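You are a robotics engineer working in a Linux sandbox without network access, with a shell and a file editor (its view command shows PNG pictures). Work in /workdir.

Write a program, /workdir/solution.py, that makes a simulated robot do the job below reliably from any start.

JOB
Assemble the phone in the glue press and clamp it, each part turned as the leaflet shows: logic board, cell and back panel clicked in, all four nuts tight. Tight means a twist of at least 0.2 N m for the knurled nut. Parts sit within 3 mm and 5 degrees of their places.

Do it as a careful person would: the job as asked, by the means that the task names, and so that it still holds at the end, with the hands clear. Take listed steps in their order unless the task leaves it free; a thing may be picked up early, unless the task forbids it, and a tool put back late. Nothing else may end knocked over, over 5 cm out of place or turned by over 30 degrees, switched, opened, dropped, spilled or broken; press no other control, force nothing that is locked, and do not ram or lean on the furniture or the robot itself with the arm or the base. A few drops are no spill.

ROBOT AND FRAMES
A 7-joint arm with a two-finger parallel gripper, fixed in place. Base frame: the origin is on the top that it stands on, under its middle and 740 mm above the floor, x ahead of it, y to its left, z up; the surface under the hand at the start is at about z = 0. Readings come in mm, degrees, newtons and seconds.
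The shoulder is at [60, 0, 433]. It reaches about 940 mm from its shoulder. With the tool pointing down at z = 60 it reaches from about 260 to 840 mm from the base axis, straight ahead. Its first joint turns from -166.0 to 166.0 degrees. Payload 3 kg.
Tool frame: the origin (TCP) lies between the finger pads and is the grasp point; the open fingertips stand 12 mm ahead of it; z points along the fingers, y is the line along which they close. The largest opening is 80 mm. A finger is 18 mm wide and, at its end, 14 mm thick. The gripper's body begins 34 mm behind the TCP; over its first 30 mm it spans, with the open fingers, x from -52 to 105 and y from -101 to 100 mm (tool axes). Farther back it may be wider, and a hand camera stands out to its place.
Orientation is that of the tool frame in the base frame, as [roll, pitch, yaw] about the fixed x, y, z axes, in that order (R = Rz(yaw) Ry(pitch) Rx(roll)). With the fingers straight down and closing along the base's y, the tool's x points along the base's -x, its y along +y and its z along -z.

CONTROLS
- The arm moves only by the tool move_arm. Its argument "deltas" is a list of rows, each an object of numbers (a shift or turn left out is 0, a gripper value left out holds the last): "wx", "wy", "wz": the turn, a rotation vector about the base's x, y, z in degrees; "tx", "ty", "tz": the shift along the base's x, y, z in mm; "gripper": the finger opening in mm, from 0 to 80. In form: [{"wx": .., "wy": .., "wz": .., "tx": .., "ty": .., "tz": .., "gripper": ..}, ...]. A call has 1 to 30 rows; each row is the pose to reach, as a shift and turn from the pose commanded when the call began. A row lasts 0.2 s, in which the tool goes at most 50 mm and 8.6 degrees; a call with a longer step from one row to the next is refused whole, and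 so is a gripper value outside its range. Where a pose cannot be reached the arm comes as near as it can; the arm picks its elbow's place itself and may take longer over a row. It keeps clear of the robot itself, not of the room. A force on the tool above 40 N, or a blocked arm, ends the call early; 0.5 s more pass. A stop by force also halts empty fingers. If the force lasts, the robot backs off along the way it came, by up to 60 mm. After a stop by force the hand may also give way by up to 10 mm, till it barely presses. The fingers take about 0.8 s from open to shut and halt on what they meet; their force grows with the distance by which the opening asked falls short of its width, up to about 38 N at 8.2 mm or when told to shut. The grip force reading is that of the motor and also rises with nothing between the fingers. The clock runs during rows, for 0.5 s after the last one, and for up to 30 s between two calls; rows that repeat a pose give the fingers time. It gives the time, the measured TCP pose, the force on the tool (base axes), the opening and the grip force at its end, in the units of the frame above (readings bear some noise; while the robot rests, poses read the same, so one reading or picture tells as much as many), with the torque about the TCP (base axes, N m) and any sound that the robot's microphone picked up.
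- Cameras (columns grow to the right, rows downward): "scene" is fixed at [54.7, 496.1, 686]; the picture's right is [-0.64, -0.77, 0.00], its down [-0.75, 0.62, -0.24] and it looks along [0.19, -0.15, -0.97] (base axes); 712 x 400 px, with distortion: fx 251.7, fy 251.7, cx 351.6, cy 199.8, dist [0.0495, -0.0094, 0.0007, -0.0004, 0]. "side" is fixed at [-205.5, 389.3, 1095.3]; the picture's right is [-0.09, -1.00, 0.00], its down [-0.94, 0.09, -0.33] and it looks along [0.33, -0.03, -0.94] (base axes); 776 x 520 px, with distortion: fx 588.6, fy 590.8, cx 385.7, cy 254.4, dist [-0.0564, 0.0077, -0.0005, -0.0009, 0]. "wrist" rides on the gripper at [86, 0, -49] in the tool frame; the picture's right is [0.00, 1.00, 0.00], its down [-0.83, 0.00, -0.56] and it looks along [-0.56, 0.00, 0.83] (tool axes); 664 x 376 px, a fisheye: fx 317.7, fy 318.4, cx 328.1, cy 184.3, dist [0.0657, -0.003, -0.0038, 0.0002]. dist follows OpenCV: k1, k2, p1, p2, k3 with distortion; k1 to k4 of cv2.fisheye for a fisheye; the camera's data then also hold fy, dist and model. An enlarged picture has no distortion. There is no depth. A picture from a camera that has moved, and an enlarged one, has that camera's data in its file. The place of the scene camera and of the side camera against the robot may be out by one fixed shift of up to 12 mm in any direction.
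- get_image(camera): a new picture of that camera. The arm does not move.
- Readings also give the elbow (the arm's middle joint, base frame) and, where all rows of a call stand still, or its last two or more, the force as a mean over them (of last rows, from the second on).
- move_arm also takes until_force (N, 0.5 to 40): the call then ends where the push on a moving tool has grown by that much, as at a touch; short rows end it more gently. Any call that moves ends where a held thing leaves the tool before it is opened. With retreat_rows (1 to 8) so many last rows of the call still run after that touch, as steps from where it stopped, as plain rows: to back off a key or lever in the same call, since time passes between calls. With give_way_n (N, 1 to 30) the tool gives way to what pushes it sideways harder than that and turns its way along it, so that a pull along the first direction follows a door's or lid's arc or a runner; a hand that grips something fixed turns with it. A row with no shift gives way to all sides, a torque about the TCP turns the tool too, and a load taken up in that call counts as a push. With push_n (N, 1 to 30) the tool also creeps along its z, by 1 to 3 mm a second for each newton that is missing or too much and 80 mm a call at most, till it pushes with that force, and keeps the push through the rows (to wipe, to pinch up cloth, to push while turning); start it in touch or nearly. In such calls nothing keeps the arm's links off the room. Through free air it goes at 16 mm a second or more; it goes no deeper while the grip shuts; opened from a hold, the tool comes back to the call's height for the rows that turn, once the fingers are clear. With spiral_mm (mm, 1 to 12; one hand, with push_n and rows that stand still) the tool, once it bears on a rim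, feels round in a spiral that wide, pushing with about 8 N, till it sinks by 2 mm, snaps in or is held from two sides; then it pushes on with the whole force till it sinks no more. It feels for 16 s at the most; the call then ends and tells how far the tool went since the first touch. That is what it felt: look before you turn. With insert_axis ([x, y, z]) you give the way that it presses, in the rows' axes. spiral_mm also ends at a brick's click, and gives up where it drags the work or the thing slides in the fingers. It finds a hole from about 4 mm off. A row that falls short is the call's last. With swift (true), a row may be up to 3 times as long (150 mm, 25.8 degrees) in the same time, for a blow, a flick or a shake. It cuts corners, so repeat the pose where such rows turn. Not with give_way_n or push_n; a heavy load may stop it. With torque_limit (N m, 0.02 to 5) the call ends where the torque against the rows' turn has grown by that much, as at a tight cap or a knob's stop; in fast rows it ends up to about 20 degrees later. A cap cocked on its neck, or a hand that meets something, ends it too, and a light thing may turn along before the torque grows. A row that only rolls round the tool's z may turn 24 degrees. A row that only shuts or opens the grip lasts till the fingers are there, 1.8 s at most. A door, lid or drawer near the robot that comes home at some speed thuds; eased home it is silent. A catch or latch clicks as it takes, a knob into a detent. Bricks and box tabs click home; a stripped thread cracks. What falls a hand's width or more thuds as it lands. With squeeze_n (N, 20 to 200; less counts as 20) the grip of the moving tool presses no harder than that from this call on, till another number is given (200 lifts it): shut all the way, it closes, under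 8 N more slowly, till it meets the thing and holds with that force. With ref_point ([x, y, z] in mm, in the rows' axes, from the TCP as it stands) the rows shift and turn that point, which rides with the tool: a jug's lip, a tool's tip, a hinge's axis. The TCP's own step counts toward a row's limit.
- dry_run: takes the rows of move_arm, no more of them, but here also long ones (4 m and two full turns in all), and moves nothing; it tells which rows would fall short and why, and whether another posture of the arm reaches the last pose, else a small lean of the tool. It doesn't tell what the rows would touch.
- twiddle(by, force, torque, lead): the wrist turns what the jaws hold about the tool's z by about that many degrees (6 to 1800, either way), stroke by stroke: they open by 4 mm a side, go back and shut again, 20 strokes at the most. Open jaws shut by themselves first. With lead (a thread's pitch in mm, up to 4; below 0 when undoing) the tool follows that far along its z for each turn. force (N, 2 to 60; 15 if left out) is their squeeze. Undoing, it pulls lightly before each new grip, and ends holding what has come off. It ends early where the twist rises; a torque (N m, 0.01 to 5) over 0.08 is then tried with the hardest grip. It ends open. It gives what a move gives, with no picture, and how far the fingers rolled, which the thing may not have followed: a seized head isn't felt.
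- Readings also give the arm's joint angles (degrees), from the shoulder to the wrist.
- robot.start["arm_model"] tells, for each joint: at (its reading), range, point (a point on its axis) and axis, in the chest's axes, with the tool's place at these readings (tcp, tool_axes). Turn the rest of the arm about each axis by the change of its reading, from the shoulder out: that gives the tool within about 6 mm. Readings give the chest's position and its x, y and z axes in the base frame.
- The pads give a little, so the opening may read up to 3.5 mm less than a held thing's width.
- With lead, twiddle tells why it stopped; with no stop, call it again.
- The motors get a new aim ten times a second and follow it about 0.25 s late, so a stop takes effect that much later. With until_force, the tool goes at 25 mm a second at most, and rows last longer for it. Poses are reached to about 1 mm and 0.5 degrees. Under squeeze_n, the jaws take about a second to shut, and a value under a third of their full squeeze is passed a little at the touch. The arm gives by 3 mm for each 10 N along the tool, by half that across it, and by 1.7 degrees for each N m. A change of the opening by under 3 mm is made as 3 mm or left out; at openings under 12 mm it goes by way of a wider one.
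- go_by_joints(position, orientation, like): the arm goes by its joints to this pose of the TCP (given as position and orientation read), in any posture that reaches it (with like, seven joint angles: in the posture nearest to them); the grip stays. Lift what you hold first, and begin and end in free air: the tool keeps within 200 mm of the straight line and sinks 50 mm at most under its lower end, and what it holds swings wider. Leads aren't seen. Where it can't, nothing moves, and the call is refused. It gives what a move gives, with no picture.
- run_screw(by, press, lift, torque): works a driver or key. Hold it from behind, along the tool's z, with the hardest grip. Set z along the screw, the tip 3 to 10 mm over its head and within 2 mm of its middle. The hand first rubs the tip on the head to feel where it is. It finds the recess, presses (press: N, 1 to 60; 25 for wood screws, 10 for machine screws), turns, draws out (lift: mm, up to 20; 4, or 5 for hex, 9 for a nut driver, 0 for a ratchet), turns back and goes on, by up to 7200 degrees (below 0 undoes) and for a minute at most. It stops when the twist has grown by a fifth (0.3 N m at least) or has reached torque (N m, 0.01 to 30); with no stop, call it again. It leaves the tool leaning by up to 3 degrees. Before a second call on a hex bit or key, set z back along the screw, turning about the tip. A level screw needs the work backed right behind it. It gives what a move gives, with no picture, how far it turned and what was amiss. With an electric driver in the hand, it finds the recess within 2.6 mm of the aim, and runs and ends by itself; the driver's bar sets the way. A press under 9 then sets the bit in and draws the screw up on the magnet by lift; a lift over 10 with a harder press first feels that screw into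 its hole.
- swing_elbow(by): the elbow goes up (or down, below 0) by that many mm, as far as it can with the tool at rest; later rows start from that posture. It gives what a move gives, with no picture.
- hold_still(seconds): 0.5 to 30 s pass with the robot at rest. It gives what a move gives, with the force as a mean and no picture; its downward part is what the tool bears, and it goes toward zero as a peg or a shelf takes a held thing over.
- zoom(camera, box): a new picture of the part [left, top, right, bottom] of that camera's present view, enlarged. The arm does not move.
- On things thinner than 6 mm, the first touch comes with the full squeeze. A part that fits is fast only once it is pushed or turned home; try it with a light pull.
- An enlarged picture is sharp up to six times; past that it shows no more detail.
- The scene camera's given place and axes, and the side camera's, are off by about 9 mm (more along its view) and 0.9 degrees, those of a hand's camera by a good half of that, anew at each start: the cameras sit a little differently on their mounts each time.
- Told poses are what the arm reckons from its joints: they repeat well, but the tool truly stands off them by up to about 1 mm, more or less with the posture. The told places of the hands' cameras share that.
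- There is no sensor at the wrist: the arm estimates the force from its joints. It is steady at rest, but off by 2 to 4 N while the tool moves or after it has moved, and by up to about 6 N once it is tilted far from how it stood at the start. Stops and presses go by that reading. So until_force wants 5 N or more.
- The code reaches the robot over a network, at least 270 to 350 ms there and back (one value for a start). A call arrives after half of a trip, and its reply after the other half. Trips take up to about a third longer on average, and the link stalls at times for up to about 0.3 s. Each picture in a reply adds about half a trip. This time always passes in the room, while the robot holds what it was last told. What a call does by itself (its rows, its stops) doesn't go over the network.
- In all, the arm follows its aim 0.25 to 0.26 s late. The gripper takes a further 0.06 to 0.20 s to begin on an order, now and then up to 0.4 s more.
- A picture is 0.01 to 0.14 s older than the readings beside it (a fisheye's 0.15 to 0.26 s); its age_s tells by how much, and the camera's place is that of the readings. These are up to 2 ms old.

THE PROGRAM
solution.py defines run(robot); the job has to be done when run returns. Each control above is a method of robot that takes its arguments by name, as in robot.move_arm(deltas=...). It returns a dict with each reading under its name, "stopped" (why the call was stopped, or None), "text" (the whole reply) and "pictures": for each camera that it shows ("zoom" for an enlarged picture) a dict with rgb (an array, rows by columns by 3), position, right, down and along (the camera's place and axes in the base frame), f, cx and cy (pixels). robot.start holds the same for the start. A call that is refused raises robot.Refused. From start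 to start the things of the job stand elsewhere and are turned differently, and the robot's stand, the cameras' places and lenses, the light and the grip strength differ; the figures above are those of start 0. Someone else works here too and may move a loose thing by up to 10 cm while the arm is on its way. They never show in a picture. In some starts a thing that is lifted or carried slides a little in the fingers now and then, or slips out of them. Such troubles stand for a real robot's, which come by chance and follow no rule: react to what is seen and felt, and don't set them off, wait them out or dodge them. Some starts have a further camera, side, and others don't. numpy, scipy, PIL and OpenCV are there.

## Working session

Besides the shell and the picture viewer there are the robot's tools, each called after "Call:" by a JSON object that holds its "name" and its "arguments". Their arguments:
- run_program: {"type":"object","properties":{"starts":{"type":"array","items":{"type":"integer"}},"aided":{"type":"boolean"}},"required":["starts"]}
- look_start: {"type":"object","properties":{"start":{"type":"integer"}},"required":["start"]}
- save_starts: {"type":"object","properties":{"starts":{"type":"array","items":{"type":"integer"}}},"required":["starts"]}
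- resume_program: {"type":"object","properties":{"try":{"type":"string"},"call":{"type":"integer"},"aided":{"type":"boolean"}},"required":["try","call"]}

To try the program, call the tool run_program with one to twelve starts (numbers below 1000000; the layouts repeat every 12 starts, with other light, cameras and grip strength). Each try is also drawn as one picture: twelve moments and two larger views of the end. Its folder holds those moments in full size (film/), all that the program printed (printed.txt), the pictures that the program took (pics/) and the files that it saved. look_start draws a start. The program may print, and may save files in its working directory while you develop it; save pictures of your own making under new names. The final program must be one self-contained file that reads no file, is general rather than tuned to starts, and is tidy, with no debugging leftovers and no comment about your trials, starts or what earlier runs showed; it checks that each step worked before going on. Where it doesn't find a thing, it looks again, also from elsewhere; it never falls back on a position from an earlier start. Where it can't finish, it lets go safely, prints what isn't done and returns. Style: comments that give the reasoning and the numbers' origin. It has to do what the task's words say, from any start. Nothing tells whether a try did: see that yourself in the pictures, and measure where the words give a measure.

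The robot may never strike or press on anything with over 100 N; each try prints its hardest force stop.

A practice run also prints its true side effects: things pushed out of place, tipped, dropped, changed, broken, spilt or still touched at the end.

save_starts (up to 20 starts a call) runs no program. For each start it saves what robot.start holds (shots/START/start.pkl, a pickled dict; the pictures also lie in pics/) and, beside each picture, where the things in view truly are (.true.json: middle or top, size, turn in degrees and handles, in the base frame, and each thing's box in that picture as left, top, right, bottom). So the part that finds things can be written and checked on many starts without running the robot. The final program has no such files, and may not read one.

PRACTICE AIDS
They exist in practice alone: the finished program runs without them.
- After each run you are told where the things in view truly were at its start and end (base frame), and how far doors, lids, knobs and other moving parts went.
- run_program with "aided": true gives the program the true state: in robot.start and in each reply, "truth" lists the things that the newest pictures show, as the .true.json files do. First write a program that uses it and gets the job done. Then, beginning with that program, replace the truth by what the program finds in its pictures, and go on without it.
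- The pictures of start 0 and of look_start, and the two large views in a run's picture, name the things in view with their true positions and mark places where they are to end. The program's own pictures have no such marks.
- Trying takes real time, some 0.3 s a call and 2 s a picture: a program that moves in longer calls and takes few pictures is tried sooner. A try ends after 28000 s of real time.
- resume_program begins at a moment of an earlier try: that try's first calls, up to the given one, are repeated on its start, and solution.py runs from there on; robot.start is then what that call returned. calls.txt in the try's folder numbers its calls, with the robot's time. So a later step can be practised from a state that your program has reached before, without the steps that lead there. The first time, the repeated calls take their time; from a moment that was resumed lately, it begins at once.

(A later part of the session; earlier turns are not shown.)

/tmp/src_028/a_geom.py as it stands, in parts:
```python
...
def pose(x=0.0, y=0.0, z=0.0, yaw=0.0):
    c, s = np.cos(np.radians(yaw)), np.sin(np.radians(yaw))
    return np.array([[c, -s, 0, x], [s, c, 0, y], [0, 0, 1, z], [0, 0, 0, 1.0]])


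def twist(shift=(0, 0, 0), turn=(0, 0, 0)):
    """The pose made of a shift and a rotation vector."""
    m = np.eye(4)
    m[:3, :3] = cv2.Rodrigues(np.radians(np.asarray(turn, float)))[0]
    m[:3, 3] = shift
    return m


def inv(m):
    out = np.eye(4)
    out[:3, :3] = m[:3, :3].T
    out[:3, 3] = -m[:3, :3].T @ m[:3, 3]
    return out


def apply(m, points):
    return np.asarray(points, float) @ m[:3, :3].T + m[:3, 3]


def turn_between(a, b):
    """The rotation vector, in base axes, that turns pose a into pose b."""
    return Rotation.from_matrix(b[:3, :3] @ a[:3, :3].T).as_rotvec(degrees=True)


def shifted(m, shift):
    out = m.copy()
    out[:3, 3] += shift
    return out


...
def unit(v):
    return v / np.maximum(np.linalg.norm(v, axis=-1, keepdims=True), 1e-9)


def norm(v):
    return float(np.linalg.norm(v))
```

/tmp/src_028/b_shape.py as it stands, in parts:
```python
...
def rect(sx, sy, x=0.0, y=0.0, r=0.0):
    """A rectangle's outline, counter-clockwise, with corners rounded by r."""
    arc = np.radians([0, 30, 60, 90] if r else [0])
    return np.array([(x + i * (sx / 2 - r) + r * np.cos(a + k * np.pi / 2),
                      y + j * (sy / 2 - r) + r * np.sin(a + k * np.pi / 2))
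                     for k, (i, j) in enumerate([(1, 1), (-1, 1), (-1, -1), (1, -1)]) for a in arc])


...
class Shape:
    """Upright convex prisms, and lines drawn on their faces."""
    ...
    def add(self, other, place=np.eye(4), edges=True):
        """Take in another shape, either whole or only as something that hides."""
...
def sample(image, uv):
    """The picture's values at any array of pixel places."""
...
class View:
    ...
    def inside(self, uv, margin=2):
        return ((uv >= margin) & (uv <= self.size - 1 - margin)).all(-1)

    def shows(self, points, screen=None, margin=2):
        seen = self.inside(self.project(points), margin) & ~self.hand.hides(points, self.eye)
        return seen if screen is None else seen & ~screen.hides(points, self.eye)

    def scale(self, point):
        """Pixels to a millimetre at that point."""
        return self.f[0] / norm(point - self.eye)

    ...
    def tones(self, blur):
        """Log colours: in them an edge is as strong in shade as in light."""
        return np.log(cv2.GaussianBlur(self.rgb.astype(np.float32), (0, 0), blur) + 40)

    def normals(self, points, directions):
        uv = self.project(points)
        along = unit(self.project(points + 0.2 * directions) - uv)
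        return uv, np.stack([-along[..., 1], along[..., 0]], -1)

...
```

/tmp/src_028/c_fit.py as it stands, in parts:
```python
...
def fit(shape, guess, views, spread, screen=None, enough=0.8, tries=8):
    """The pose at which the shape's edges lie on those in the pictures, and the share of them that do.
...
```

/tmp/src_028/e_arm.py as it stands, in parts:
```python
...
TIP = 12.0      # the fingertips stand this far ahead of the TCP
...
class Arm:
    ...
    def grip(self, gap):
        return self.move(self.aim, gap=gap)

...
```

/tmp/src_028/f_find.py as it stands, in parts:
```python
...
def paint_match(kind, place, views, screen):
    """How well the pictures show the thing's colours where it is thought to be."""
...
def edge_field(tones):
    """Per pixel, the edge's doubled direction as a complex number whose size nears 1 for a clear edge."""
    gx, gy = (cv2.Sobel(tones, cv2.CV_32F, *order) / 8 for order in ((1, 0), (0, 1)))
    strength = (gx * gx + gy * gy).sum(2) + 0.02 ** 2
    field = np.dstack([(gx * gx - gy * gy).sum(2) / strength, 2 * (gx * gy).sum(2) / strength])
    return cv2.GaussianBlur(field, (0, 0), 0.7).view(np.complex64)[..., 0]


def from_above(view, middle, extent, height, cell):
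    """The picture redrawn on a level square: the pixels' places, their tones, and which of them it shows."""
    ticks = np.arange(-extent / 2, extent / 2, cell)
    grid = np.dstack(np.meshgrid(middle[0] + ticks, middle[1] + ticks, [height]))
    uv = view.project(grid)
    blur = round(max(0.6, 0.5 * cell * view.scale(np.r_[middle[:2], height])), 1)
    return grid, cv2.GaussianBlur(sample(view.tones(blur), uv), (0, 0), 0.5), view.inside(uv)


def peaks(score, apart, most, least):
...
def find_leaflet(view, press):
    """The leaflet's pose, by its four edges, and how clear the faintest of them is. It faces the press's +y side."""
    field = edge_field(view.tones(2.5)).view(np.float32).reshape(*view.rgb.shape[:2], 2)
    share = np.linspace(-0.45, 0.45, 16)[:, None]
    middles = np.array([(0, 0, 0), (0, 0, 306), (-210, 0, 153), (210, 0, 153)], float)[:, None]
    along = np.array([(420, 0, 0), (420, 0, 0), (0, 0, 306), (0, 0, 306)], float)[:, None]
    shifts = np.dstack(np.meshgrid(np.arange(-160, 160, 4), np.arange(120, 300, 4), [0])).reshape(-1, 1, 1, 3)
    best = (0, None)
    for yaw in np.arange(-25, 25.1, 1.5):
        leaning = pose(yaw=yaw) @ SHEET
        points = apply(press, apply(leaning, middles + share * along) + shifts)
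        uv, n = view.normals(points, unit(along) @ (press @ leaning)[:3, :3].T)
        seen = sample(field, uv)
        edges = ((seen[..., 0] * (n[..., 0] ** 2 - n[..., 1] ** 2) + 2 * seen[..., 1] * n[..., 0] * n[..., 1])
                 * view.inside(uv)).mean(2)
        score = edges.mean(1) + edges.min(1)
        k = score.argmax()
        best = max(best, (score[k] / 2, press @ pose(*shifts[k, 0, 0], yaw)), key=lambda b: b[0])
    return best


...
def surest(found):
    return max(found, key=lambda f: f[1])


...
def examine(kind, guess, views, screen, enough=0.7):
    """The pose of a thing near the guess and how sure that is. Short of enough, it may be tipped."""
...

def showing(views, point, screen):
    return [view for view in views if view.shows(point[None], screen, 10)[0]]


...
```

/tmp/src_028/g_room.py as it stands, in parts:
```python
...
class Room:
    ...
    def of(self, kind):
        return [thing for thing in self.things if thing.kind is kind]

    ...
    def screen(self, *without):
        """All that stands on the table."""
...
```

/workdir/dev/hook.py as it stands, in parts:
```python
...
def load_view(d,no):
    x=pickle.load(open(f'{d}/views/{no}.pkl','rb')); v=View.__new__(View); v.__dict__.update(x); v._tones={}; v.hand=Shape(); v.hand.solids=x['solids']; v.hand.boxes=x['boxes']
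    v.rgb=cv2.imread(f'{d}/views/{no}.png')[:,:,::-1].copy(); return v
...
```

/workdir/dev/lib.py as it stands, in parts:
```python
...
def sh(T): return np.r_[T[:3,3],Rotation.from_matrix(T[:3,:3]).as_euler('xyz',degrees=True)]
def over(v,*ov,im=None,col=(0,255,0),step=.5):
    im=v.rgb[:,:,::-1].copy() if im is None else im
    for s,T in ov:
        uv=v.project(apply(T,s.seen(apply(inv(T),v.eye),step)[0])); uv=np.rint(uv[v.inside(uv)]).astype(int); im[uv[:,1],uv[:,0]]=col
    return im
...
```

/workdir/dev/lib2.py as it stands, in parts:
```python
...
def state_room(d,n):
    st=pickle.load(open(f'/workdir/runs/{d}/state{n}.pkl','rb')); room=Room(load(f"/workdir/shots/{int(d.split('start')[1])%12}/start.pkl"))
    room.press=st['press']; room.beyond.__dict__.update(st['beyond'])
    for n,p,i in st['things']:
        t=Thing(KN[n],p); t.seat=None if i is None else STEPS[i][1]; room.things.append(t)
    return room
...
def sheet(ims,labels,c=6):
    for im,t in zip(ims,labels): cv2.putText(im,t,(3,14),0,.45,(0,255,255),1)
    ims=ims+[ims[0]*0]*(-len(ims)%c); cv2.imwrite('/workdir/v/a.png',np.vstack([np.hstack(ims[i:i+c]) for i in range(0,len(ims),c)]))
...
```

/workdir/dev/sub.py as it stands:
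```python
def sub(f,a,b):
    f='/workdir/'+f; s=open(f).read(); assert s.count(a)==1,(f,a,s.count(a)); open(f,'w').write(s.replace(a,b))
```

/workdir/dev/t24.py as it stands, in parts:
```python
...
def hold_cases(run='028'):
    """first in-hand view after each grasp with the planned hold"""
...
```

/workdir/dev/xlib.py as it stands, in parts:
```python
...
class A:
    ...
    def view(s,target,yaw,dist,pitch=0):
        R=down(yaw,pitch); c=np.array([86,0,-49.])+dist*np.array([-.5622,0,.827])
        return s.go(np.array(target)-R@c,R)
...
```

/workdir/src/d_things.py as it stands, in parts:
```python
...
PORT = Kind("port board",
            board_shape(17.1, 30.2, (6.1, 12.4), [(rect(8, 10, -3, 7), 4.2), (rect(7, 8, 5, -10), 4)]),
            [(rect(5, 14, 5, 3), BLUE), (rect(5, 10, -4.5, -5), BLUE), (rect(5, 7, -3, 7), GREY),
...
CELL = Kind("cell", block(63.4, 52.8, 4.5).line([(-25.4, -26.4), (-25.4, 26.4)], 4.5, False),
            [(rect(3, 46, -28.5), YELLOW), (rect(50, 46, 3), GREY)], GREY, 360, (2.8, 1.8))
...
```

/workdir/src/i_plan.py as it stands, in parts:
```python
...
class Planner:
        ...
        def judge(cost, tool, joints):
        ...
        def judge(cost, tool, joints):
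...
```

```bash
cd /workdir && python3 - <<'E'
exec(open('dev/sub.py').read())
f='src/d_things.py'
sub(f,'(rect(7, 8, 5, -10), 4)]','(rect(7.1, 8, 4.95, -10), 4)]')
E
cat > dev/t26.py <<'E'
import sys; A=sys.argv[1:]; sys.argv=['x']
exec(open('/workdir/dev/t24.py').read().split("if __name__")[0])
C=hold_cases()
def old(kind,view,grip,place):
    shape = Shape().add(kind.shape, inv(grip) @ place)
    best = fit(shape, grip, [view], (0.5, 1, 0.25, 1, 1, 1.5), None, 0.7, 3)
    if best[1] < 0.7:
        slid = fit(shape, grip, [view], (4, 0.5, 3, 1, 12, 1.5), None, 0.75, 24)
        best = slid if slid[1] > best[1] + 0.08 else best
    return best[0]@inv(grip)@place,best[1]
def new(kind,view,grip,place):
    shape,best=Shape().add(kind.shape, inv(grip) @ place),(None,-1)
    for spread,tries in (((0.5,1,0.25,1,1,1.5),3),((1.5,0.7,1.2,1,4,1.5),10),((4,0.5,3,1,12,1.5),30)):
        moved,support=fit(shape,grip,[view],spread,None,0.78,tries)
        moved=moved@inv(grip)@place
        sure=support*paint_match(kind,moved,[view],None)**0.5
        if sure>best[1]+0.06: best=moved,sure
        if best[1]>0.72: break
    return best
rng=np.random.default_rng(0)
for k in C:
    R={f:[] for f in (old,new)}; base=[]; t0=time.time()
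    for dd,n,h in C[k][:int(A[0])]:
        v=load_view(dd,n); grip=v.tcp@twist((0,0,TIP-2))
        ref,s=fit(k.shape,v.tcp@h,[v],(1.,1.,.6,1.5,1.5,1.5),None,.85,14); base.append((s,paint_match(k,ref,[v],None)))
        for mag in (0,1,2,3):
            d=rng.normal(size=6)*[(.4,.3,.4,.5,.5,.5),(1.2,.3,1,.5,3,.5),(3,.3,2,.5,6,.5),(4,.3,2,.5,14,.5)][mag]
            guess=grip@twist(d[:3],d[3:])@inv(grip)@ref
            for f in R:
                T,s=f(k,v,grip,guess); e=norm(apply(T,k.middle)-apply(ref,k.middle)); R[f].append((mag,e<1.3 and norm(turn_between(T,ref)*([1,1,1] if k.period else [1,1,0]))<4,s>.35))
    base=np.array(base)
    print(f'{k.name:14s} sup {base[:,0].min():.2f} {np.median(base[:,0]):.2f} paint {base[:,1].min():.2f} {np.median(base[:,1]):.2f}',*[(f.__name__,[sum(ok for m,ok,a in R[f] if m==g) for g in range(4)],'wrong',[sum(a and not ok for m,ok,a in R[f] if m==g) for g in range(4)]) for f in R],len(base),f'{time.time()-t0:.0f}s',flush=True)
E
time python3 dev/t26.py 12 | sed 's/np.int64(\([0-9]*\))/\1/g'
```

```text
chassis        sup 0.20 0.90 paint 0.59 0.96 ('old', [8, 7, 5, 2], 'wrong', [4, 5, 6, 6]) ('new', [8, 7, 5, 2], 'wrong', [4, 5, 6, 6]) 12 73s
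camera         sup 0.78 0.84 paint 0.77 0.86 ('old', [12, 11, 8, 9], 'wrong', [0, 1, 4, 3]) ('new', [12, 11, 10, 11], 'wrong', [0, 1, 2, 1]) 12 27s
buzzer         sup 0.77 0.96 paint 0.36 0.73 ('old', [12, 10, 9, 6], 'wrong', [0, 2, 3, 6]) ('new', [12, 10, 10, 9], 'wrong', [0, 2, 2, 3]) 12 35s
speaker        sup 0.72 0.93 paint 0.32 0.86 ('old', [12, 10, 11, 9], 'wrong', [0, 2, 1, 3]) ('new', [12, 10, 11, 9], 'wrong', [0, 2, 1, 3]) 12 25s
port board     sup 0.75 0.82 paint 0.32 0.78 ('old', [12, 10, 9, 8], 'wrong', [0, 2, 3, 3]) ('new', [12, 9, 8, 8], 'wrong', [0, 3, 3, 2]) 12 37s
logic board    sup 0.70 0.89 paint 0.49 0.78 ('old', [11, 11, 9, 8], 'wrong', [1, 1, 3, 4]) ('new', [11, 11, 10, 8], 'wrong', [1, 1, 2, 1]) 12 30s
cell           sup 0.77 0.88 paint 0.85 0.96 ('old', [12, 10, 5, 3], 'wrong', [0, 2, 7, 9]) ('new', [12, 10, 8, 7], 'wrong', [0, 2, 4, 4]) 12 36s
back panel     sup 0.62 0.87 paint 0.47 0.93 ('old', [12, 10, 8, 3], 'wrong', [0, 2, 4, 4]) ('new', [12, 10, 8, 3], 'wrong', [0, 2, 4, 3]) 12 33s
pressure plate sup 0.26 0.83 paint 0.63 0.98 ('old', [12, 11, 9, 5], 'wrong', [0, 0, 2, 5]) ('new', [12, 11, 8, 5], 'wrong', [0, 0, 3, 5]) 12 32s
sleeve         sup 0.54 0.87 paint 0.74 0.96 ('old', [11, 10, 9, 11], 'wrong', [1, 2, 2, 1]) ('new', [11, 11, 10, 11], 'wrong', [1, 1, 1, 1]) 12 11s
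bar            sup 0.85 0.91 paint 1.00 1.00 ('old', [12, 10, 6, 3], 'wrong', [0, 2, 6, 8]) ('new', [12, 10, 8, 3], 'wrong', [0, 2, 4, 7]) 12 17s
nut            sup 0.30 0.90 paint 0.73 0.99 ('old', [12, 11, 10, 9], 'wrong', [0, 1, 2, 3]) ('new', [12, 11, 10, 10], 'wrong', [0, 1, 2, 2]) 12 14s
real	6m10.816s
user	6m13.822s
sys	0m1.664s
```

```bash
cd /workdir && python3 - <<'E'
exec(open('dev/sub.py').read())
f='src/f_find.py'
sub(f,'''def from_above(''','''def agreement(view, field, points, directions):
    """How well the edge field bears out edges at these points, from -1 to 1."""
    uv, n = view.normals(points, directions)
    seen = sample(field.view(np.float32).reshape(*field.shape, 2), uv).view(np.complex64)[..., 0]
    return (seen * (n @ (1, -1j)) ** 2).real * view.inside(uv)


def from_above(''')
sub(f,'''    field = edge_field(view.tones(2.5)).view(np.float32).reshape(*view.rgb.shape[:2], 2)
''','''    field = edge_field(view.tones(2.5))
''')
sub(f,'''        uv, n = view.normals(points, unit(along) @ (press @ leaning)[:3, :3].T)
        seen = sample(field, uv)
        edges = ((seen[..., 0] * (n[..., 0] ** 2 - n[..., 1] ** 2) + 2 * seen[..., 1] * n[..., 0] * n[..., 1])
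                 * view.inside(uv)).mean(2)
''','''        edges = agreement(view, field, points, unit(along) @ (press @ leaning)[:3, :3].T).mean(2)
''')
sub(f,'''def showing(''','''def slides(shape, grip, view, radius):
    """The poses to which a held shape has most likely slid. The pads leave it free to shift in their plane and to pivot."""
    blur, hits = round(max(1, 0.25 * view.scale(grip[:3, 3])), 1), []
    field = edge_field(view.tones(blur) * blur)
    shifts = np.dstack(np.meshgrid(np.arange(-10, 10, 0.6), np.arange(-7, 7, 0.6))) @ grip[:3, (0, 2)].T
    for pivot in np.arange(-33, 33, min(3, 45 / radius)):       # its ends move by 0.8 mm a step
        turned = grip @ twist(turn=(0, pivot, 0))
        points, along = shape.seen(apply(inv(turned), view.eye), shape.length / 250)
        points, along = apply(turned, points), along @ turned[:3, :3].T
        keep = view.shows(points)
        scores = agreement(view, field, points[keep] + shifts[:, :, None], along[keep]).sum(2) / (keep.sum() + 10)
        hits += [(score, shifted(turned, shifts[at])) for score, at in peaks(scores, 3, 2, 0.05)]
    return [place for _, place in sorted(hits, key=lambda hit: -hit[0])[:8]]


def find_held(kind, place, grip, view):
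    """The pose of a thing that was at the place in the fingers, and how sure that is. `grip` is between the pads."""
    shape = Shape().add(kind.shape, inv(grip) @ place)

    def weigh(start, spread, tries):
        moved, support = fit(shape, start, [view], spread, None, 0.8, tries)
        moved = moved @ inv(grip) @ place
        return moved, support * paint_match(kind, moved, [view], None) ** 0.25

    still = weigh(grip, (0.5, 1, 0.3, 1, 1, 1.5), 4)
    if still[1] > 0.8:
        return still
    slid = surest([still] + [weigh(start, (0.7, 0.7, 0.7, 1, 2, 1.5), 2) for start in slides(shape, grip, view, kind.radius)])
    return slid if slid[1] > still[1] + 0.06 else still


def showing(''')
s=open('dev/t26.py').read()
a=s.index('def new('); b=s.index('rng=')
s=s[:a]+'def new(kind,view,grip,place): return find_held(kind,place,grip,view)\n'+s[b:]
s=s.replace("R={f:[] for f in (old,new)}","R={f:[] for f in (new,)}").replace("base.append(","ref,s=find_held(k,ref,grip,v); base.append(")
open('dev/t26.py','w').write(s)
E
time python3 dev/t26.py 12 | sed 's/np.int64(\([0-9]*\))/\1/g'
```

```text
Traceback (most recent call last):
  File "/workdir/dev/t26.py", line 22, in <module>
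    T,s=f(k,v,grip,guess); e=norm(apply(T,k.middle)-apply(ref,k.middle)); R[f].append((mag,e<1.3 and norm(turn_between(T,ref)*([1,1,1] if k.period else [1,1,0]))<4,s>.35))
        ~^^^^^^^^^^^^^^^^
  File "/workdir/dev/t26.py", line 11, in new
    def new(kind,view,grip,place): return find_held(kind,place,grip,view)
                                          ~~~~~~~~~^^^^^^^^^^^^^^^^^^^^^^
  File "/workdir/src/f_find.py", line 204, in find_held
    slid = surest([still] + [weigh(start, (0.7, 0.7, 0.7, 1, 2, 1.5), 2) for start in slides(shape, grip, view, kind.radius)])
                                                                                      ~~~~~~^^^^^^^^^^^^^^^^^^^^^^^^^^^^^^^^
  File "/workdir/src/f_find.py", line 180, in slides
    field = edge_field(view.tones(blur) * blur)
  File "/workdir/src/f_find.py", line 54, in edge_field
    gx, gy = (cv2.Sobel(tones, cv2.CV_32F, *order) / 8 for order in ((1, 0), (0, 1)))
    ^^^^^^
  File "/workdir/src/f_find.py", line 54, in <genexpr>
    gx, gy = (cv2.Sobel(tones, cv2.CV_32F, *order) / 8 for order in ((1, 0), (0, 1)))
              ~~~~~~~~~^^^^^^^^^^^^^^^^^^^^^^^^^^^
cv2.error: OpenCV(4.12.0) /io/opencv/modules/imgproc/src/filter.simd.hpp:3096: error: (-213:The function/feature is not implemented) Unsupported combination of buffer format (=22), and destination format (=21) in function 'getLinearColumnFilter'


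real	0m0.761s
user	0m0.792s
sys	0m0.108s
```

```bash
cd /workdir && python3 - <<'E'
exec(open('dev/sub.py').read())
f='src/f_find.py'
sub(f,'edge_field(view.tones(blur) * blur)','edge_field(view.tones(blur) * np.float32(blur))')
E
time python3 dev/t26.py 12 | sed 's/np.int64(\([0-9]*\))/\1/g'
```

```text
chassis        sup 0.41 0.91 paint 0.68 0.96 ('new', [11, 10, 11, 10], 'wrong', [1, 2, 1, 2]) 12 117s
camera         sup 0.75 0.80 paint 0.77 0.86 ('new', [12, 12, 9, 7], 'wrong', [0, 0, 3, 5]) 12 28s
buzzer         sup 0.74 0.86 paint 0.32 0.72 ('new', [12, 12, 12, 8], 'wrong', [0, 0, 0, 4]) 12 26s
speaker        sup 0.54 0.92 paint 0.32 0.86 ('new', [12, 10, 12, 11], 'wrong', [0, 2, 0, 1]) 12 23s
port board     sup 0.58 0.76 paint 0.31 0.78 ('new', [12, 10, 12, 10], 'wrong', [0, 2, 0, 2]) 12 50s
logic board    sup 0.70 0.83 paint 0.49 0.78 ('new', [12, 12, 12, 12], 'wrong', [0, 0, 0, 0]) 12 51s
cell           sup 0.77 0.87 paint 0.85 0.96 ('new', [12, 10, 11, 12], 'wrong', [0, 2, 1, 0]) 12 57s
back panel     sup 0.61 0.83 paint 0.47 0.93 ('new', [12, 11, 12, 10], 'wrong', [0, 1, 0, 1]) 12 92s
pressure plate sup 0.36 0.82 paint 0.62 0.98 ('new', [12, 11, 10, 11], 'wrong', [0, 1, 1, 0]) 12 45s
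sleeve         sup 0.79 0.86 paint 0.74 0.96 ('new', [12, 12, 12, 12], 'wrong', [0, 0, 0, 0]) 12 7s
bar            sup 0.82 0.90 paint 1.00 1.00 ('new', [12, 10, 10, 9], 'wrong', [0, 2, 2, 3]) 12 26s
nut            sup 0.73 0.91 paint 0.74 0.99 ('new', [12, 12, 11, 10], 'wrong', [0, 0, 1, 2]) 12 8s
real	8m50.901s
user	8m48.649s
sys	0m12.769s
```

```bash
cd /workdir && cat > dev/t27.py <<'E'
import re,glob,numpy as np,collections,sys
np.set_printoptions(precision=1,suppress=True,linewidth=200)
R=collections.defaultdict(list)
for d in sorted(glob.glob(f'/workdir/runs/{sys.argv[1]}*')):
    for l in open(d+'/log.txt'):
        b=l[12:].strip()
        if b.startswith('take ') and 'raised' not in b: kind=b[5:]
        m=re.match(r'way_to_put -> .* drop (\S+)',b)
        if m: drop=float(m[1])
        m=re.match(r'release \[(.*?)\]',b)
        if m: x=np.array(m[1].split(),float); R[kind].append((drop,abs(x[2])-drop if abs(x[3])<90 else abs(x[2])-drop-(23 if kind=='sleeve' else 10)))
for k in R: a=np.array(R[k]); print(k,'drop',np.percentile(a[:,0],[0,50,100]),'high',np.percentile(a[:,1],[0,10,50,90,100]))
E
python3 dev/t27.py 028; grep -n "cell" -A12 runs/028_start43/log.txt | sed -n '/take cell/,$p' | head -40 | cut -c1-170
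```

```text
chassis drop [ 0.   0.  13.1] high [0.  0.  0.3 0.7 1.2]
camera drop [11.2 11.7 12. ] high [-0.5 -0.2  0.1  0.2  0.2]
buzzer drop [4.7 4.9 7.3] high [-0.8 -0.5 -0.1  0.3  0.7]
speaker drop [11.  11.7 12. ] high [-0.7 -0.3  0.   0.2  0.8]
port board drop [ 0.  13.1 13.4] high [-0.3 -0.2 -0.1  0.1  0.5]
logic board drop [12.7 12.9 13.8] high [-0.4 -0.3 -0.1  0.1  0.2]
cell drop [2.6 3.8 4.2] high [-0.4 -0.3  0.   0.3  1.1]
back panel drop [ 0.   0.  10.3] high [-0.8 -0.1  1.9  2.7  2.7]
pressure plate drop [0.  0.  3.3] high [0.  0.  0.2 0.5 1. ]
sleeve drop [0.  0.  3.3] high [0.2 0.4 0.7 1.  1.8]
bar drop [0. 0. 0.] high [0.  0.  0.1 0.5 0.6]
nut drop [0. 0. 0.] high [0.  0.1 0.5 1.  2.6]
162: 290    555 take cell
163- 290    555  way_to_take -> cost 3.3 lean 1 drop 0.0 q [ 47  40   1 158   0 -19  52] w 63.40 [  -1.   18.   14. -180.    0.  -90.] 
164- 293    562  measure -> True [293] [246.77 231.78  -1.05   0.16   0.19 -92.98] sup[0.67, 0.67, 0.66]/14 sure 0.67  
165- 293    562  way_to_take -> cost 4.2 lean 0 drop 0.0 q [ 49  43   0 157   0 -20  52] w 63.40 [ -1.  18.  14. 180.   0. -90.] 
166- 296    566  measure -> True [293, 296] [246.7  232.18  -0.55   0.14   0.92 -92.86] sup[0.63, 0.59, 0.58]/14 sure 0.63  
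167- 298    570  measure -> True [293, 296, 298] [246.7  231.81  -1.18   0.79   0.23 -93.04] sup[0.54, 0.52, 0.45]/14 sure 0.53  
168- 298    570  way_to_take -> cost 4.9 lean 7 drop 0.0 q [ 35  41  10 156   5 -13  42] w 63.40 [  -1.   12.   15. -180.   -8.  -90.] 
169- 301    577  measure -> True [296, 298, 301] [246.68 232.83   3.78   4.3    1.38 -92.46] sup[0.41, 0.49, 0.48]/13 sure 0.51  
170- 306    588  . move_arm  along as the tool got  [257.9 233.5  21.4] [-0.8 -1.2  2.5] gap 70.60
171- 307    590  . move_arm  along as the tool got  [258.  233.2  21.4] [-0.3 -0.7  1. ] gap 70.40
172- 307    590  settle -> True [0.69 0.07 1.92] [-0.58 -0.08  0.01] 
173- 308    592  ! grasp raised Trouble('the fingers met something beside it')
174- 308    592 ! take raised Trouble('the fingers met something beside it')
175: 310    595 take cell
176- 310    595  way_to_take -> cost 7.0 lean 4 drop 0.0 q [  42   42    5  159   -1  -19 -131] w 63.40 [  1.  -0.  15. 180.   8.  90.] 
177- 313    604  measure -> True [313] [243.22 225.56  -7.87  -0.58  -0.54 -93.  ] sup[0.59, 0.48, 0.58]/14 sure 0.59  
178- 313    604  way_to_take -> NONE w 0  
179- 313    604  way_to_take -> NONE w 0  
180- 317    613  measure -> False [315, 317] [243.22 225.56  -7.87  -0.58  -0.54 -93.  ] sup[0.33, 0.43, 0.4]/13 sure 0.21  
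181- 317    613  measure -> False [317] [243.22 225.56  -7.87  -0.58  -0.54 -93.  ] sup[0.58, 0.43, 0.71]/12 sure 0.34  
182- 317    613 ! take raised Trouble('it is not where it was seen')
183: 319    620 seek cell [243.22 225.56  -7.87]
184- 323    624  locate -> [321, 323] [243. 226.  -6.] [245. 235.  17.] t4 merit 0.73 TRUE [245 236  18] t0 y-93 [8s]
185- 323    624 seek -> FOUND [245. 235.  17.] 4 TRUE [245 236  18] t0 y-93 sup[0.75, 0.92, 0.8]/26 sure 0.00 [8s]
186: 323    624 take cell
187- 323    624  way_to_take -> cost 4.9 lean 20 drop 0.0 q [  50   35    4  149   65   16 -188] w 63.40 [  1.  -0.  16. 180.  16.  90.] 
188- 326    637  measure -> True [326] [244.3  235.48  15.26   0.25   0.05 -92.99] sup[0.85, 0.95, 0.96]/3 sure 0.94 TRUE [245 236  18] t0 y-93 
189- 328    640  measure -> True [326, 328] [244.12 235.61  15.77   0.19   0.25 -93.02] sup[0.84, 0.97, 0.92]/3 sure 0.96 TRUE [245 236  18] t0 y-93 
190- 331    646  settle -> False [ 0.14 -0.32  0.22] [ 0.13 -0.12  0.11] 
191- 333    650  grasp -> gap 62.20 63.40 31.50 
192- 333    650 put
193- 333    650  way_to_put -> cost 3.1 lean 16 drop 3.0 q [ -52   35   -5  152  -79   10 -158] 
194- 337    656  measure_hold -> True [337] [ 1.16 -0.96  0.55 -0.51 -0.53  0.4 ] sup[0.89]/1 sure 0.00
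195- 338    656  measure_press -> True [335, 338] [ 230.75 -200.09    0.74  -89.9 ] sup[0.96]/1 sure 0.00 
196- 348    671  settle -> False [-0.6   0.33 -0.13] [ 0.01 -0.18 -0.11] 
197- 349    673  release [-0.18 -0.22  4.07  0.28 -0.19 -0.15]
198- 352    676 inspect -> [352] [ 0.72 -0.34  0.36 -1.   -0.3   0.56] sup[0.94]/1 sure 0.93 
--
206: 360    699 == done cell in its place real 1056 cpu 146
207- 360    699 take back panel
```

```bash
cd /workdir && cat > dev/t28.py <<'E'
exec(open('/workdir/dev/lib2.py').read())
ims=[];lab=[]
for d,st,ns in (('028_start43',290,[293,296,298]),):
    room=state_room(d,st); t=room.of(CELL)[0]; print(sh(t.place),sh(room.press))
    V=[load_view(d,n) for n in ns]; scr=room.screen(t)
    T=pose(244.2,235.6,16,-93)
    for v,n in zip(V,ns):
        print(n,judge(CELL,T,[v],scr,(1,1,1,1,1,1),1)[1], [(sh(a),b) for a,b in [examine(CELL,t.place,[v],scr)]])
        im=over(v,(CELL.shape,t.place),col=(0,0,255)); im=over(v,(CELL.shape,T),im=im); ims.append(cv2.resize(im,(520,520))); lab.append(str(n))
sheet(ims,lab,3)
E
python3 dev/t28.py; grep -h "survey" runs/028_start43/log.txt | cut -c1-700
```

```text
[245.86 236.41  10.53  -0.41   0.6  -93.27] [ 230.5  -200.4     0.56    0.      0.    -89.78]
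293 0.9793060172980571 [(array([246.18, 232.42,   2.96,   0.06,   0.16, -93.  ]), 0.6674433288739013)]
296 0.9802162070002358 [(array([246.3 , 232.82,   3.07,   0.04,   0.52, -93.05]), 0.6619513493641906)]
298 0.8607195774933842 [(array([245.  , 235.91,  15.95,   0.46,  -0.29, -93.12]), 0.8559214052734234)]
  36     66 survey -> [18, 20, 22, 24, 26, 28, 30, 32, 34, 36] [('back', 377, 192, 15, -93, 0), ('chas', 369, 43, 16, -93, 0), ('pres', 255, -460, 16, -105, 0), ('cell', 246, 236, 11, -93, 0), ('bar', 147, -390, 16, -105, 0), ('bar', 128, -457, 17, -105, 0), ('logi', 230, 162, 16, -92, 1), ('port', 278, 29, 15, -93, 0), ('spea', 276, 89, 15, -93, 0), ('came', 221, 92, 15, -93, 0), ('nut', 181, -649, 3, -90, 0), ('nut', 463, -506, 0, -86, 0), ('nut', 532, -454, 0, -92, 0), ('nut', 418, -706, -2, -90, 0), ('slee', 411, -559, 1, -87, 1), ('slee', 328, -296, 1, -88, 0), ('slee', 391, -244, 2, -91, 0), ('slee', 181, -434, 9, -88, 2), ('buzz', 218, 32, 15, -93, 0)] sup[0.73, 0.75, 0.89]/46 sure 0.
```

View /workdir/v/a.png

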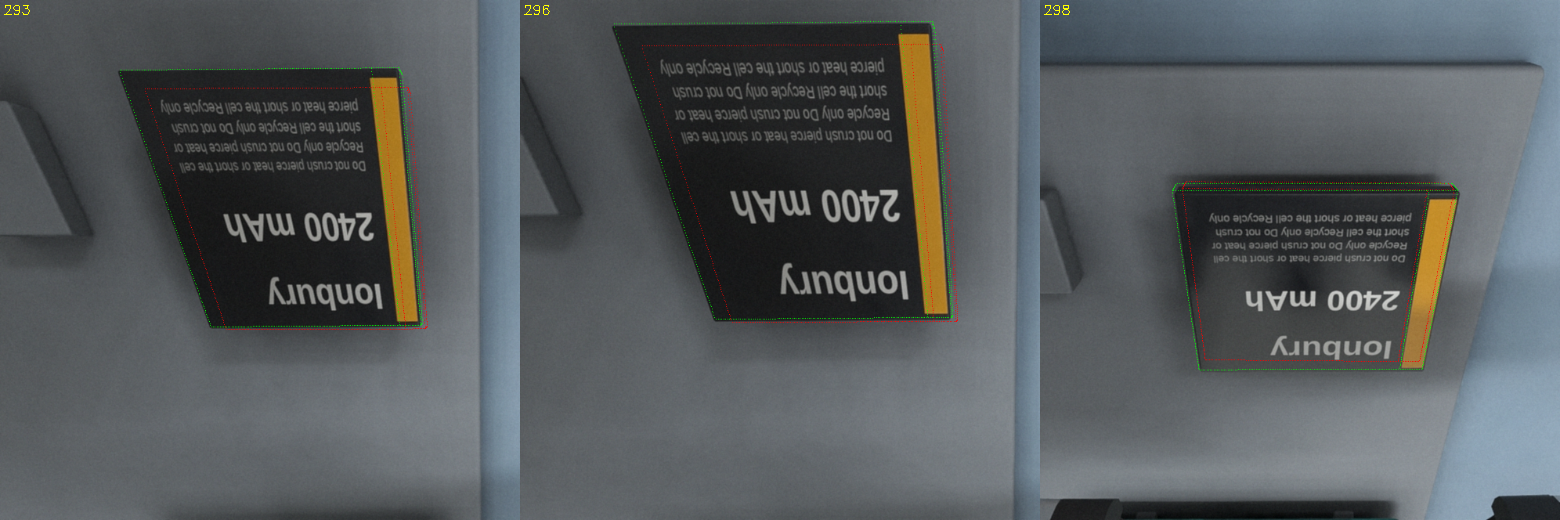

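```bash
cd /workdir && cat src/g_room.py src/h_pilot.py
```

```text
# ----------------------------------------------------------------------------
# Where the arm can go: its joints' limits, and what stands in the room.
# ----------------------------------------------------------------------------


class Chain:
    """The arm's kinematics, for many postures at once."""

    def __init__(self, start):
        model, chest, tool = start["arm_model"], np.eye(4), np.eye(4)
        chest[:3, :3], chest[:3, 3] = np.transpose(start["chest axes"]), start["chest position"]
        tool[:3, :3], tool[:3, 3] = Rotation.from_matrix(np.transpose(model["tool_axes"])).as_matrix(), model["tcp"]
        self.tool, self.points = chest @ tool, apply(chest, model["point"])
        self.axes = unit(np.array(model["axis"]) @ chest[:3, :3].T)
        self.at = np.array(model["at"], float)
        self.low, self.high = np.array(model["range"], float).T
        self.shoulder = self.points[0]
        self.spins = np.zeros((7, 4, 4))        # each joint's turn is the exponential of its spin
        for spin, point, axis in zip(self.spins, self.points, self.axes):
            spin[:3, :3], spin[:3, 3] = np.cross(np.eye(3), axis), np.cross(point, axis)

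    def forward(self, joints):
        """The tool's poses, and a point and the direction of each joint's axis."""
        m = np.tile(np.eye(4), (len(joints), 1, 1))
        points, axes = [], []
        for point, axis, k, angle in zip(self.points, self.axes, self.spins, np.radians(joints - self.at).T):
            points.append(m[:, :3, :3] @ point + m[:, :3, 3])
            axes.append(m[:, :3, :3] @ axis)
            m = m @ (np.eye(4) + np.sin(angle)[:, None, None] * k + (1 - np.cos(angle))[:, None, None] * (k @ k))
        return m @ self.tool, np.stack(points, 1), np.stack(axes, 1)

    def guess(self, goals):
        """Postures with the elbow up, from which the goals are near."""
        out = goals[:, :2, 3] - 200 * goals[:, :2, 2] - self.shoulder[:2]
        bearing = np.degrees(np.arctan2(out[:, 1], out[:, 0]))
        yaw = np.degrees(np.arctan2(-goals[:, 0, 1], goals[:, 1, 1]))       # of the camera's side, reversed
        middle = (self.low[6] + self.high[6]) / 2
        joints = np.tile([0.0, 35, 0, 120, 0, 25, 0], (len(goals), 1))
        joints[:, 0], joints[:, 6] = bearing, wrap(bearing - yaw - middle) + middle
        return joints

    def solve(self, goals, seeds=None):
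        """Postures for the goals by damped least squares, and which of them get there."""
        goals = np.array(goals)
        joints = self.guess(goals) if seeds is None else np.array(np.broadcast_to(seeds, (len(goals), 7)), float)
        low, high = self.low + 2, self.high - 2
        ease = np.array([1, 1, 0.02, 1, 1, 1, 1])       # joint 3 swings the elbow aside
        busy = np.arange(len(goals))
        for _ in range(40):
            tool, points, axes = self.forward(joints[busy])
            miss = np.c_[(goals[busy, :3, 3] - tool[:, :3, 3]) / 300,
                         Rotation.from_matrix(goals[busy, :3, :3] @ tool[:, :3, :3].transpose(0, 2, 1)).as_rotvec()]
            rates = np.dstack([np.cross(axes, tool[:, None, :3, 3] - points) / 300, axes])
            off = np.abs(miss).max(1) > 1e-3
            busy, miss, rates = busy[off], miss[off], rates[off]
            if not len(busy):
                break
            now, free = joints[busy], np.tile(ease, (len(busy), 1))
            for _ in range(2):      # the second time without the joints that push against their ends
                eased = rates * free[..., None]
                step = eased @ np.linalg.solve(rates.transpose(0, 2, 1) @ eased + 4e-4 * np.eye(6), miss[..., None])
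                step = np.degrees(step[..., 0])
                free = ease * ~((now <= low) & (step < 0) | (now >= high) & (step > 0))
            joints[busy] = np.clip(now + step / np.maximum(1, np.abs(step).max(1, keepdims=True) / 25), low, high)
        return joints, ~np.isin(np.arange(len(goals)), busy)

    def strain(self, joints):
        """A cost for postures near a joint's end, with the elbow swung aside or with the wrist turned over."""
        room = np.minimum(joints - self.low, self.high - joints)
        ends = (np.maximum(0, 1 - room / [20, 10, 20, 12, 20, 12, 30]) ** 2).sum(-1)
        return 4 * ends + np.abs(joints[..., 2]) / 30 + 3 * (np.abs(joints[..., 4]) > 100)

    def balls(self, joints):
        """Middles and radii of balls that take in the forearm and the wrist."""
        tool, points, axes = (a[0] for a in self.forward(np.array([joints])))
        middles = np.vstack([points[4] - np.outer([0, 80, 160, 240], axes[4]), points[4] + np.outer([-60, 60], axes[5]),
                             apply(tool, [(0, 0, -240), (0, 0, -195), (0, 0, -150), (55, 0, -125)])])
        return middles, np.array([55, 60, 60, 60, 50, 50, 45, 50, 48, 35.0])


def finger_skin():
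    """A finger with its pad at y = 0: 14 mm thick at the tip, 26 mm from 35 mm behind it."""
    points = skin((-9, 0, -34), (9, 20, TIP), 2.5)
    return points * np.c_[np.interp(points[:, 2], (-23, TIP), (10.5 / 9, 1)),
                          np.interp(points[:, 2], (-23, TIP), (26.4 / 20, 14.3 / 20)), np.ones(len(points))]


FINGER = finger_skin()
# The palm, the housing behind it, a lump on its back, and the camera on its bracket, as touches on the table show them.
BODY = [skin((-32, -101, -34), (32, 101, -34), 5), skin((-32, -101, -100), (32, 101, -34), 12),
        skin((-52, -40, -100), (-32, 40, -45), 6),
        np.vstack([skin((32, -18, -80), (96, 18, -47), 6), skin((96, -18, -85), (107, 18, -56), 6)])]


def stand_shape():
    """The robot's own mount: a plate on a foot, the arm's column with the 10 to 20 mm it keeps clear, and a post."""
    s = Shape().prism(rect(335, 347, -20.5, 46.5), 0, 100, "")
    s.prism(circle(165, 60, 0, 12), 100, 520, "").prism(circle(185, 60, 0, 12), 100, 240, "")
    s.prism(rect(150, 190, -15), 100, 240, "")
    return s.prism(circle(100, -150, 175, 8), 100, 1200, "")


SHEET = twist((0, 0, 2.6), (-28.8, 0, 0))       # the leaflet, 420 x 306 mm, leans back so on its easel
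LEAFLET = Shape().add(Shape().prism(rect(420, 2, 0, 1), 0, 306), SHEET)
WALL = Shape().prism(rect(4000, 1000, 0, 940), 0, 2000)         # the table ends some 460 mm behind the press


def easel_shape(spare):
    """The leaflet's board and the strut behind it."""
    strut = Shape().prism(np.array([(0, 0), (180, 0), (180, 270), (148, 270)]), -170, 170)
    board = Shape().prism(rect(420 + 2 * spare, 8 + 2 * spare, 0, 4), -spare, 306 + spare)
    return Shape().add(board, SHEET, False).add(strut, twist(turn=np.full(3, 120 / 3 ** 0.5)), False)


class Thing:
    def __init__(self, kind, place, stray=False):
        self.kind, self.place = kind, place
        self.stray = stray      # whether it is no longer as it was laid out
        self.seat = None        # its place in the press, once it is built in
        self.turned = 0.0       # degrees, of a nut on its stud

    @property
    def middle(self):
        return apply(self.place, self.kind.middle)


class Room:
    def __init__(self, start):
        self.chain = Chain(start)
        self.stand = stand_shape()
        self.beyond = Shape()       # the leaflet and the wall behind it, once found
        self.press = None
        self.things = []

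    def of(self, kind):
        return [thing for thing in self.things if thing.kind is kind]

    def set_leaflet(self, place, spare):
        self.beyond = Shape().add(easel_shape(spare), place, False).add(WALL, self.press, False)

    def set_press(self, place):
        self.press = place
        for thing in self.things:
            if thing.seat is not None:
                thing.place = place @ thing.seat

    def walls(self):
        return Shape().add(self.stand, edges=False).add(self.beyond, edges=False)

    def screen(self, *without):
        """All that stands on the table."""
        s = self.walls()
        if self.press is not None and PRESS not in without:
            s.add(PRESS.shape, self.press, False)
        for thing in self.things:
            if thing not in without:
                s.add(thing.kind.solid, thing.place, False)
        return s

    def known(self):
        """The edges that are known to be on the table."""
        s = Shape().add(PRESS.shape, self.press)
        for thing in self.things:
            s.add(thing.kind.shape, thing.place)
        return s

    def obstacles(self, without=None, floor=TRAY_TOP):
        """The same with the table. That counts as high as the trays, or as the leaflet till it is found."""
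        return self.screen(without).prism(rect(4000, 4000), -100, floor - 0.5 if self.beyond.solids else 300, "")

    @staticmethod
    def finger_slack(obstacles, tool, gap, most):
        fingers = [tool @ twist((0, jaw_middle(gap) + side * gap / 2, 0), (0, 0, 90 - 90 * side)) for side in (1, -1)]
        return min(obstacles.distance(apply(finger, FINGER), most).min() for finger in fingers)

    def slacks(self, obstacles, tool, gap, joints, load=None, most=15.0):
        """The room round each part of the hand, a load (points in the tool frame) and the forearm, up to `most`.

        The farther from the fingertips, the more is kept spare.
        """
        yield self.finger_slack(obstacles, tool, gap, most)
        for part in BODY:
            yield obstacles.distance(apply(tool, part), most + 1.5).min() - 1.5
        if load is not None:
            yield obstacles.distance(apply(tool, load), most).min()
        middles, radii = self.chain.balls(joints)
        yield (obstacles.distance(middles, most + 65) - radii).min() - 5

    def is_free(self, obstacles, tool, gap, joints, spare, load=None):
        return all(slack >= spare for slack in self.slacks(obstacles, tool, gap, joints, load, max(spare, 0) + 1))
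# ----------------------------------------------------------------------------
# Getting about: routes through the joints' space, and places to look from.
# ----------------------------------------------------------------------------


class Pilot:
    def __init__(self, arm, room):
        self.arm, self.room, self.chain = arm, room, room.chain
        self.dice = np.random.default_rng(0)
        self.held = None        # the thing in the fingers
        self.hold = None        # its pose in the tool frame

    @property
    def load(self):
        return apply(self.hold, self.held.kind.skin) if self.held else None

    def look(self, point, field):
        """A picture in which the held thing counts as hiding what is behind it."""
        view = self.arm.look(point, field)
        if self.held:
            view.hand.add(self.held.kind.solid, self.arm.tcp @ self.hold, False)
        return view

    def ranked(self, tools, costs, seeds=None):
        """The numbers and postures of the poses that the arm reaches, the cheapest first."""
        joints, there = self.chain.solve(tools, seeds)
        costs = costs + self.chain.strain(joints) + np.abs(joints - self.arm.joints).max(1) / 150
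        return [(k, joints[k]) for k in np.argsort(costs) if there[k]]

    def waypoints(self, start, end):
        """Postures along the way from one to another, but lifted and drawn in or out."""
        seeds = np.linspace(start, end, 5)
        along = self.chain.forward(seeds)[0]
        tools, height = [], along[[0, -1], 2, 3].max()
        for tool in along:
            out = np.r_[tool[:2, 3] - self.chain.shoulder[:2], 0]
            tools += [shifted(tool, unit(out) * (r - norm(out)) + UP * (height + lift - tool[2, 3]))
                      for r in (norm(out), 0.8 * norm(out), 320, 420) for lift in (10, 60, 130, 220, 320)]
        joints, there = self.chain.solve(tools, np.repeat(seeds, len(tools) // len(seeds), 0))
        return joints[there]

    def route(self, start, end, clear):
        """The postures to stop at on the shortest way whose legs are clear. A leg is checked once it is wanted."""
        if clear(start, end):
            return [end]
        stops = np.array([start, end] + [q for q in self.waypoints(start, end) if clear(q, q)])
        places = self.chain.forward(stops)[0][:, :3, 3]
        lengths = np.linalg.norm(places[:, None] - places, axis=2) + np.abs(stops[:, None] - stops).max(2) + 100
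        checked = set()
        while True:
            left, onward = dijkstra(lengths, indices=1, return_predecessors=True)
            if np.isinf(left[0]):
                return []
            path = [0]
            while path[-1] != 1:
                a, b = path[-1], onward[path[-1]]
                if (a, b) not in checked and not clear(stops[a], stops[b]):
                    lengths[a, b] = lengths[b, a] = np.inf
                    break
                checked.add((a, b))
                path.append(b)
            else:
                return list(stops[path[1:]])

    def travel(self, goal, joints):
        """Go to the pose, in that posture, round all that is known to be in the way."""
        arm, obstacles, load, refused = self.arm, self.room.obstacles(self.held), self.load, []

        def clear(a, b):
            share = np.linspace(0, 1, int(np.abs(b - a).max() / 2) + 1 + (a is not b))[:, None]
            postures = a + (b - a) * share
            tools = self.chain.forward(postures)[0]
            path = tools[:, :3, 3]
            # go_by_joints refuses to stray by 200 mm or to sink by 50. Low down, a moved thing may stand anywhere.
            stray = np.linalg.norm(path - path[0] - (path[-1] - path[0]) * share, axis=1).max()
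            lower_end = min(path[0, 2], path[-1, 2])
            return (stray < 170 and path[:, 2].min() > max(lower_end - 40, min(lower_end, 90) - 6)
                    and not any(np.allclose(np.r_[a, b], leg, atol=1) for leg in refused)
                    and all(self.room.is_free(obstacles, tools[k], arm.gap, postures[k], spare, load)
                            for k in self.dice.permutation(len(tools))))

        for _ in range(5):
            for most in (9, 4):
                spare = min(min(self.room.slacks(obstacles, t, arm.gap, q, load, most))
                            for t, q in ((arm.tcp, arm.joints), (goal, joints))) - 1.5
                if route := self.route(arm.joints, joints, clear):
                    break
            for stop in route:
                leg = np.r_[arm.joints, stop]
                if not arm.go_by_joints(goal if stop is route[-1] else self.chain.forward(stop[None])[0][0], stop):
                    if arm.reply["stopped"]:
                        raise Trouble("stopped on the way: " + arm.reply["stopped"])
                    refused.append(leg)
                    break
            else:
                return bool(route)
        return False

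    def go_to_view(self, point, tools, costs, seeds=None, spare=12):
        """Travel to the cheapest of the poses that is free and has the point in sight."""
        walls, obstacles, load, tries = self.room.walls(), self.room.obstacles(self.held), self.load, 0
        for k, joints in self.ranked(tools, costs, seeds):
            hidden = walls.distance(point[None])[0] > 1 and walls.hides(point[None], (tools[k] @ MOUNT)[:3, 3])[0]
            if not hidden and self.room.is_free(obstacles, tools[k], self.arm.gap, joints, spare, load):
                tries += 1
                if self.travel(tools[k], joints):
                    return True
                if tries == 3:
                    break
        return False

    def go_to_see(self, point, distance, slant=0, pitches=(0, 15, 30), cost=lambda tool: 0):
        """Bring the camera to that distance from the point, to look down on it at about that slant."""
        tools, costs = [], []
        for lean, bearing in [(0, 0)] + [(s, b) for s in (15, 30, 45) for b in range(0, 360, 45)]:
            sight = (pose(yaw=bearing) @ twist(turn=(0, lean, 0)))[:3, 2]
            for turned in (hand((0, 0, 0), yaw, pitch) for yaw in range(0, 360, 30) for pitch in pitches):
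                camera = turned @ MOUNT
                right, down, along = -sight @ camera[:3, :3]
                # The fingers come into the picture 17 degrees below its middle.
                if abs(right) < 0.4 and -0.6 < down < 0.1:
                    tools.append(shifted(turned, point + distance * sight - camera[:3, 3]))
                    costs.append(abs(lean - slant) / 10 + 4 * (1 - along) + cost(tools[-1]))
        return self.go_to_view(point, tools, np.array(costs))

    def go_to_peek(self, point, hover, joints):
        """Go near the hover pose, to see the point along another line of sight: two lines give its depth."""
        first = unit((hover @ MOUNT)[:3, 3] - point)
        tools, costs = [], []
        for shift in [(0, 0, 60)] + [apply(pose(yaw=yaw), (out, 0, up)) for yaw in range(0, 360, 30)
                                     for out in (50, 90) for up in (25, 60, 100)]:
            tool = shifted(hover, shift)
            camera = tool @ MOUNT
            sight = unit(camera[:3, 3] - point)
            right, down, along = -sight @ camera[:3, :3]
            if abs(right) < 0.6 and -0.6 < down < 0.15:
                tools.append(tool)
                costs.append(max(0, 0.5 - norm(sight - first)) * 15 + 4 * (1 - sight[2]) + norm(shift) / 100)
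        # A little chance in the choice gets a second look out of a glare.
        return bool(tools) and self.go_to_view(point, tools, costs + self.dice.random(len(costs)) / 2, joints, 6)
```

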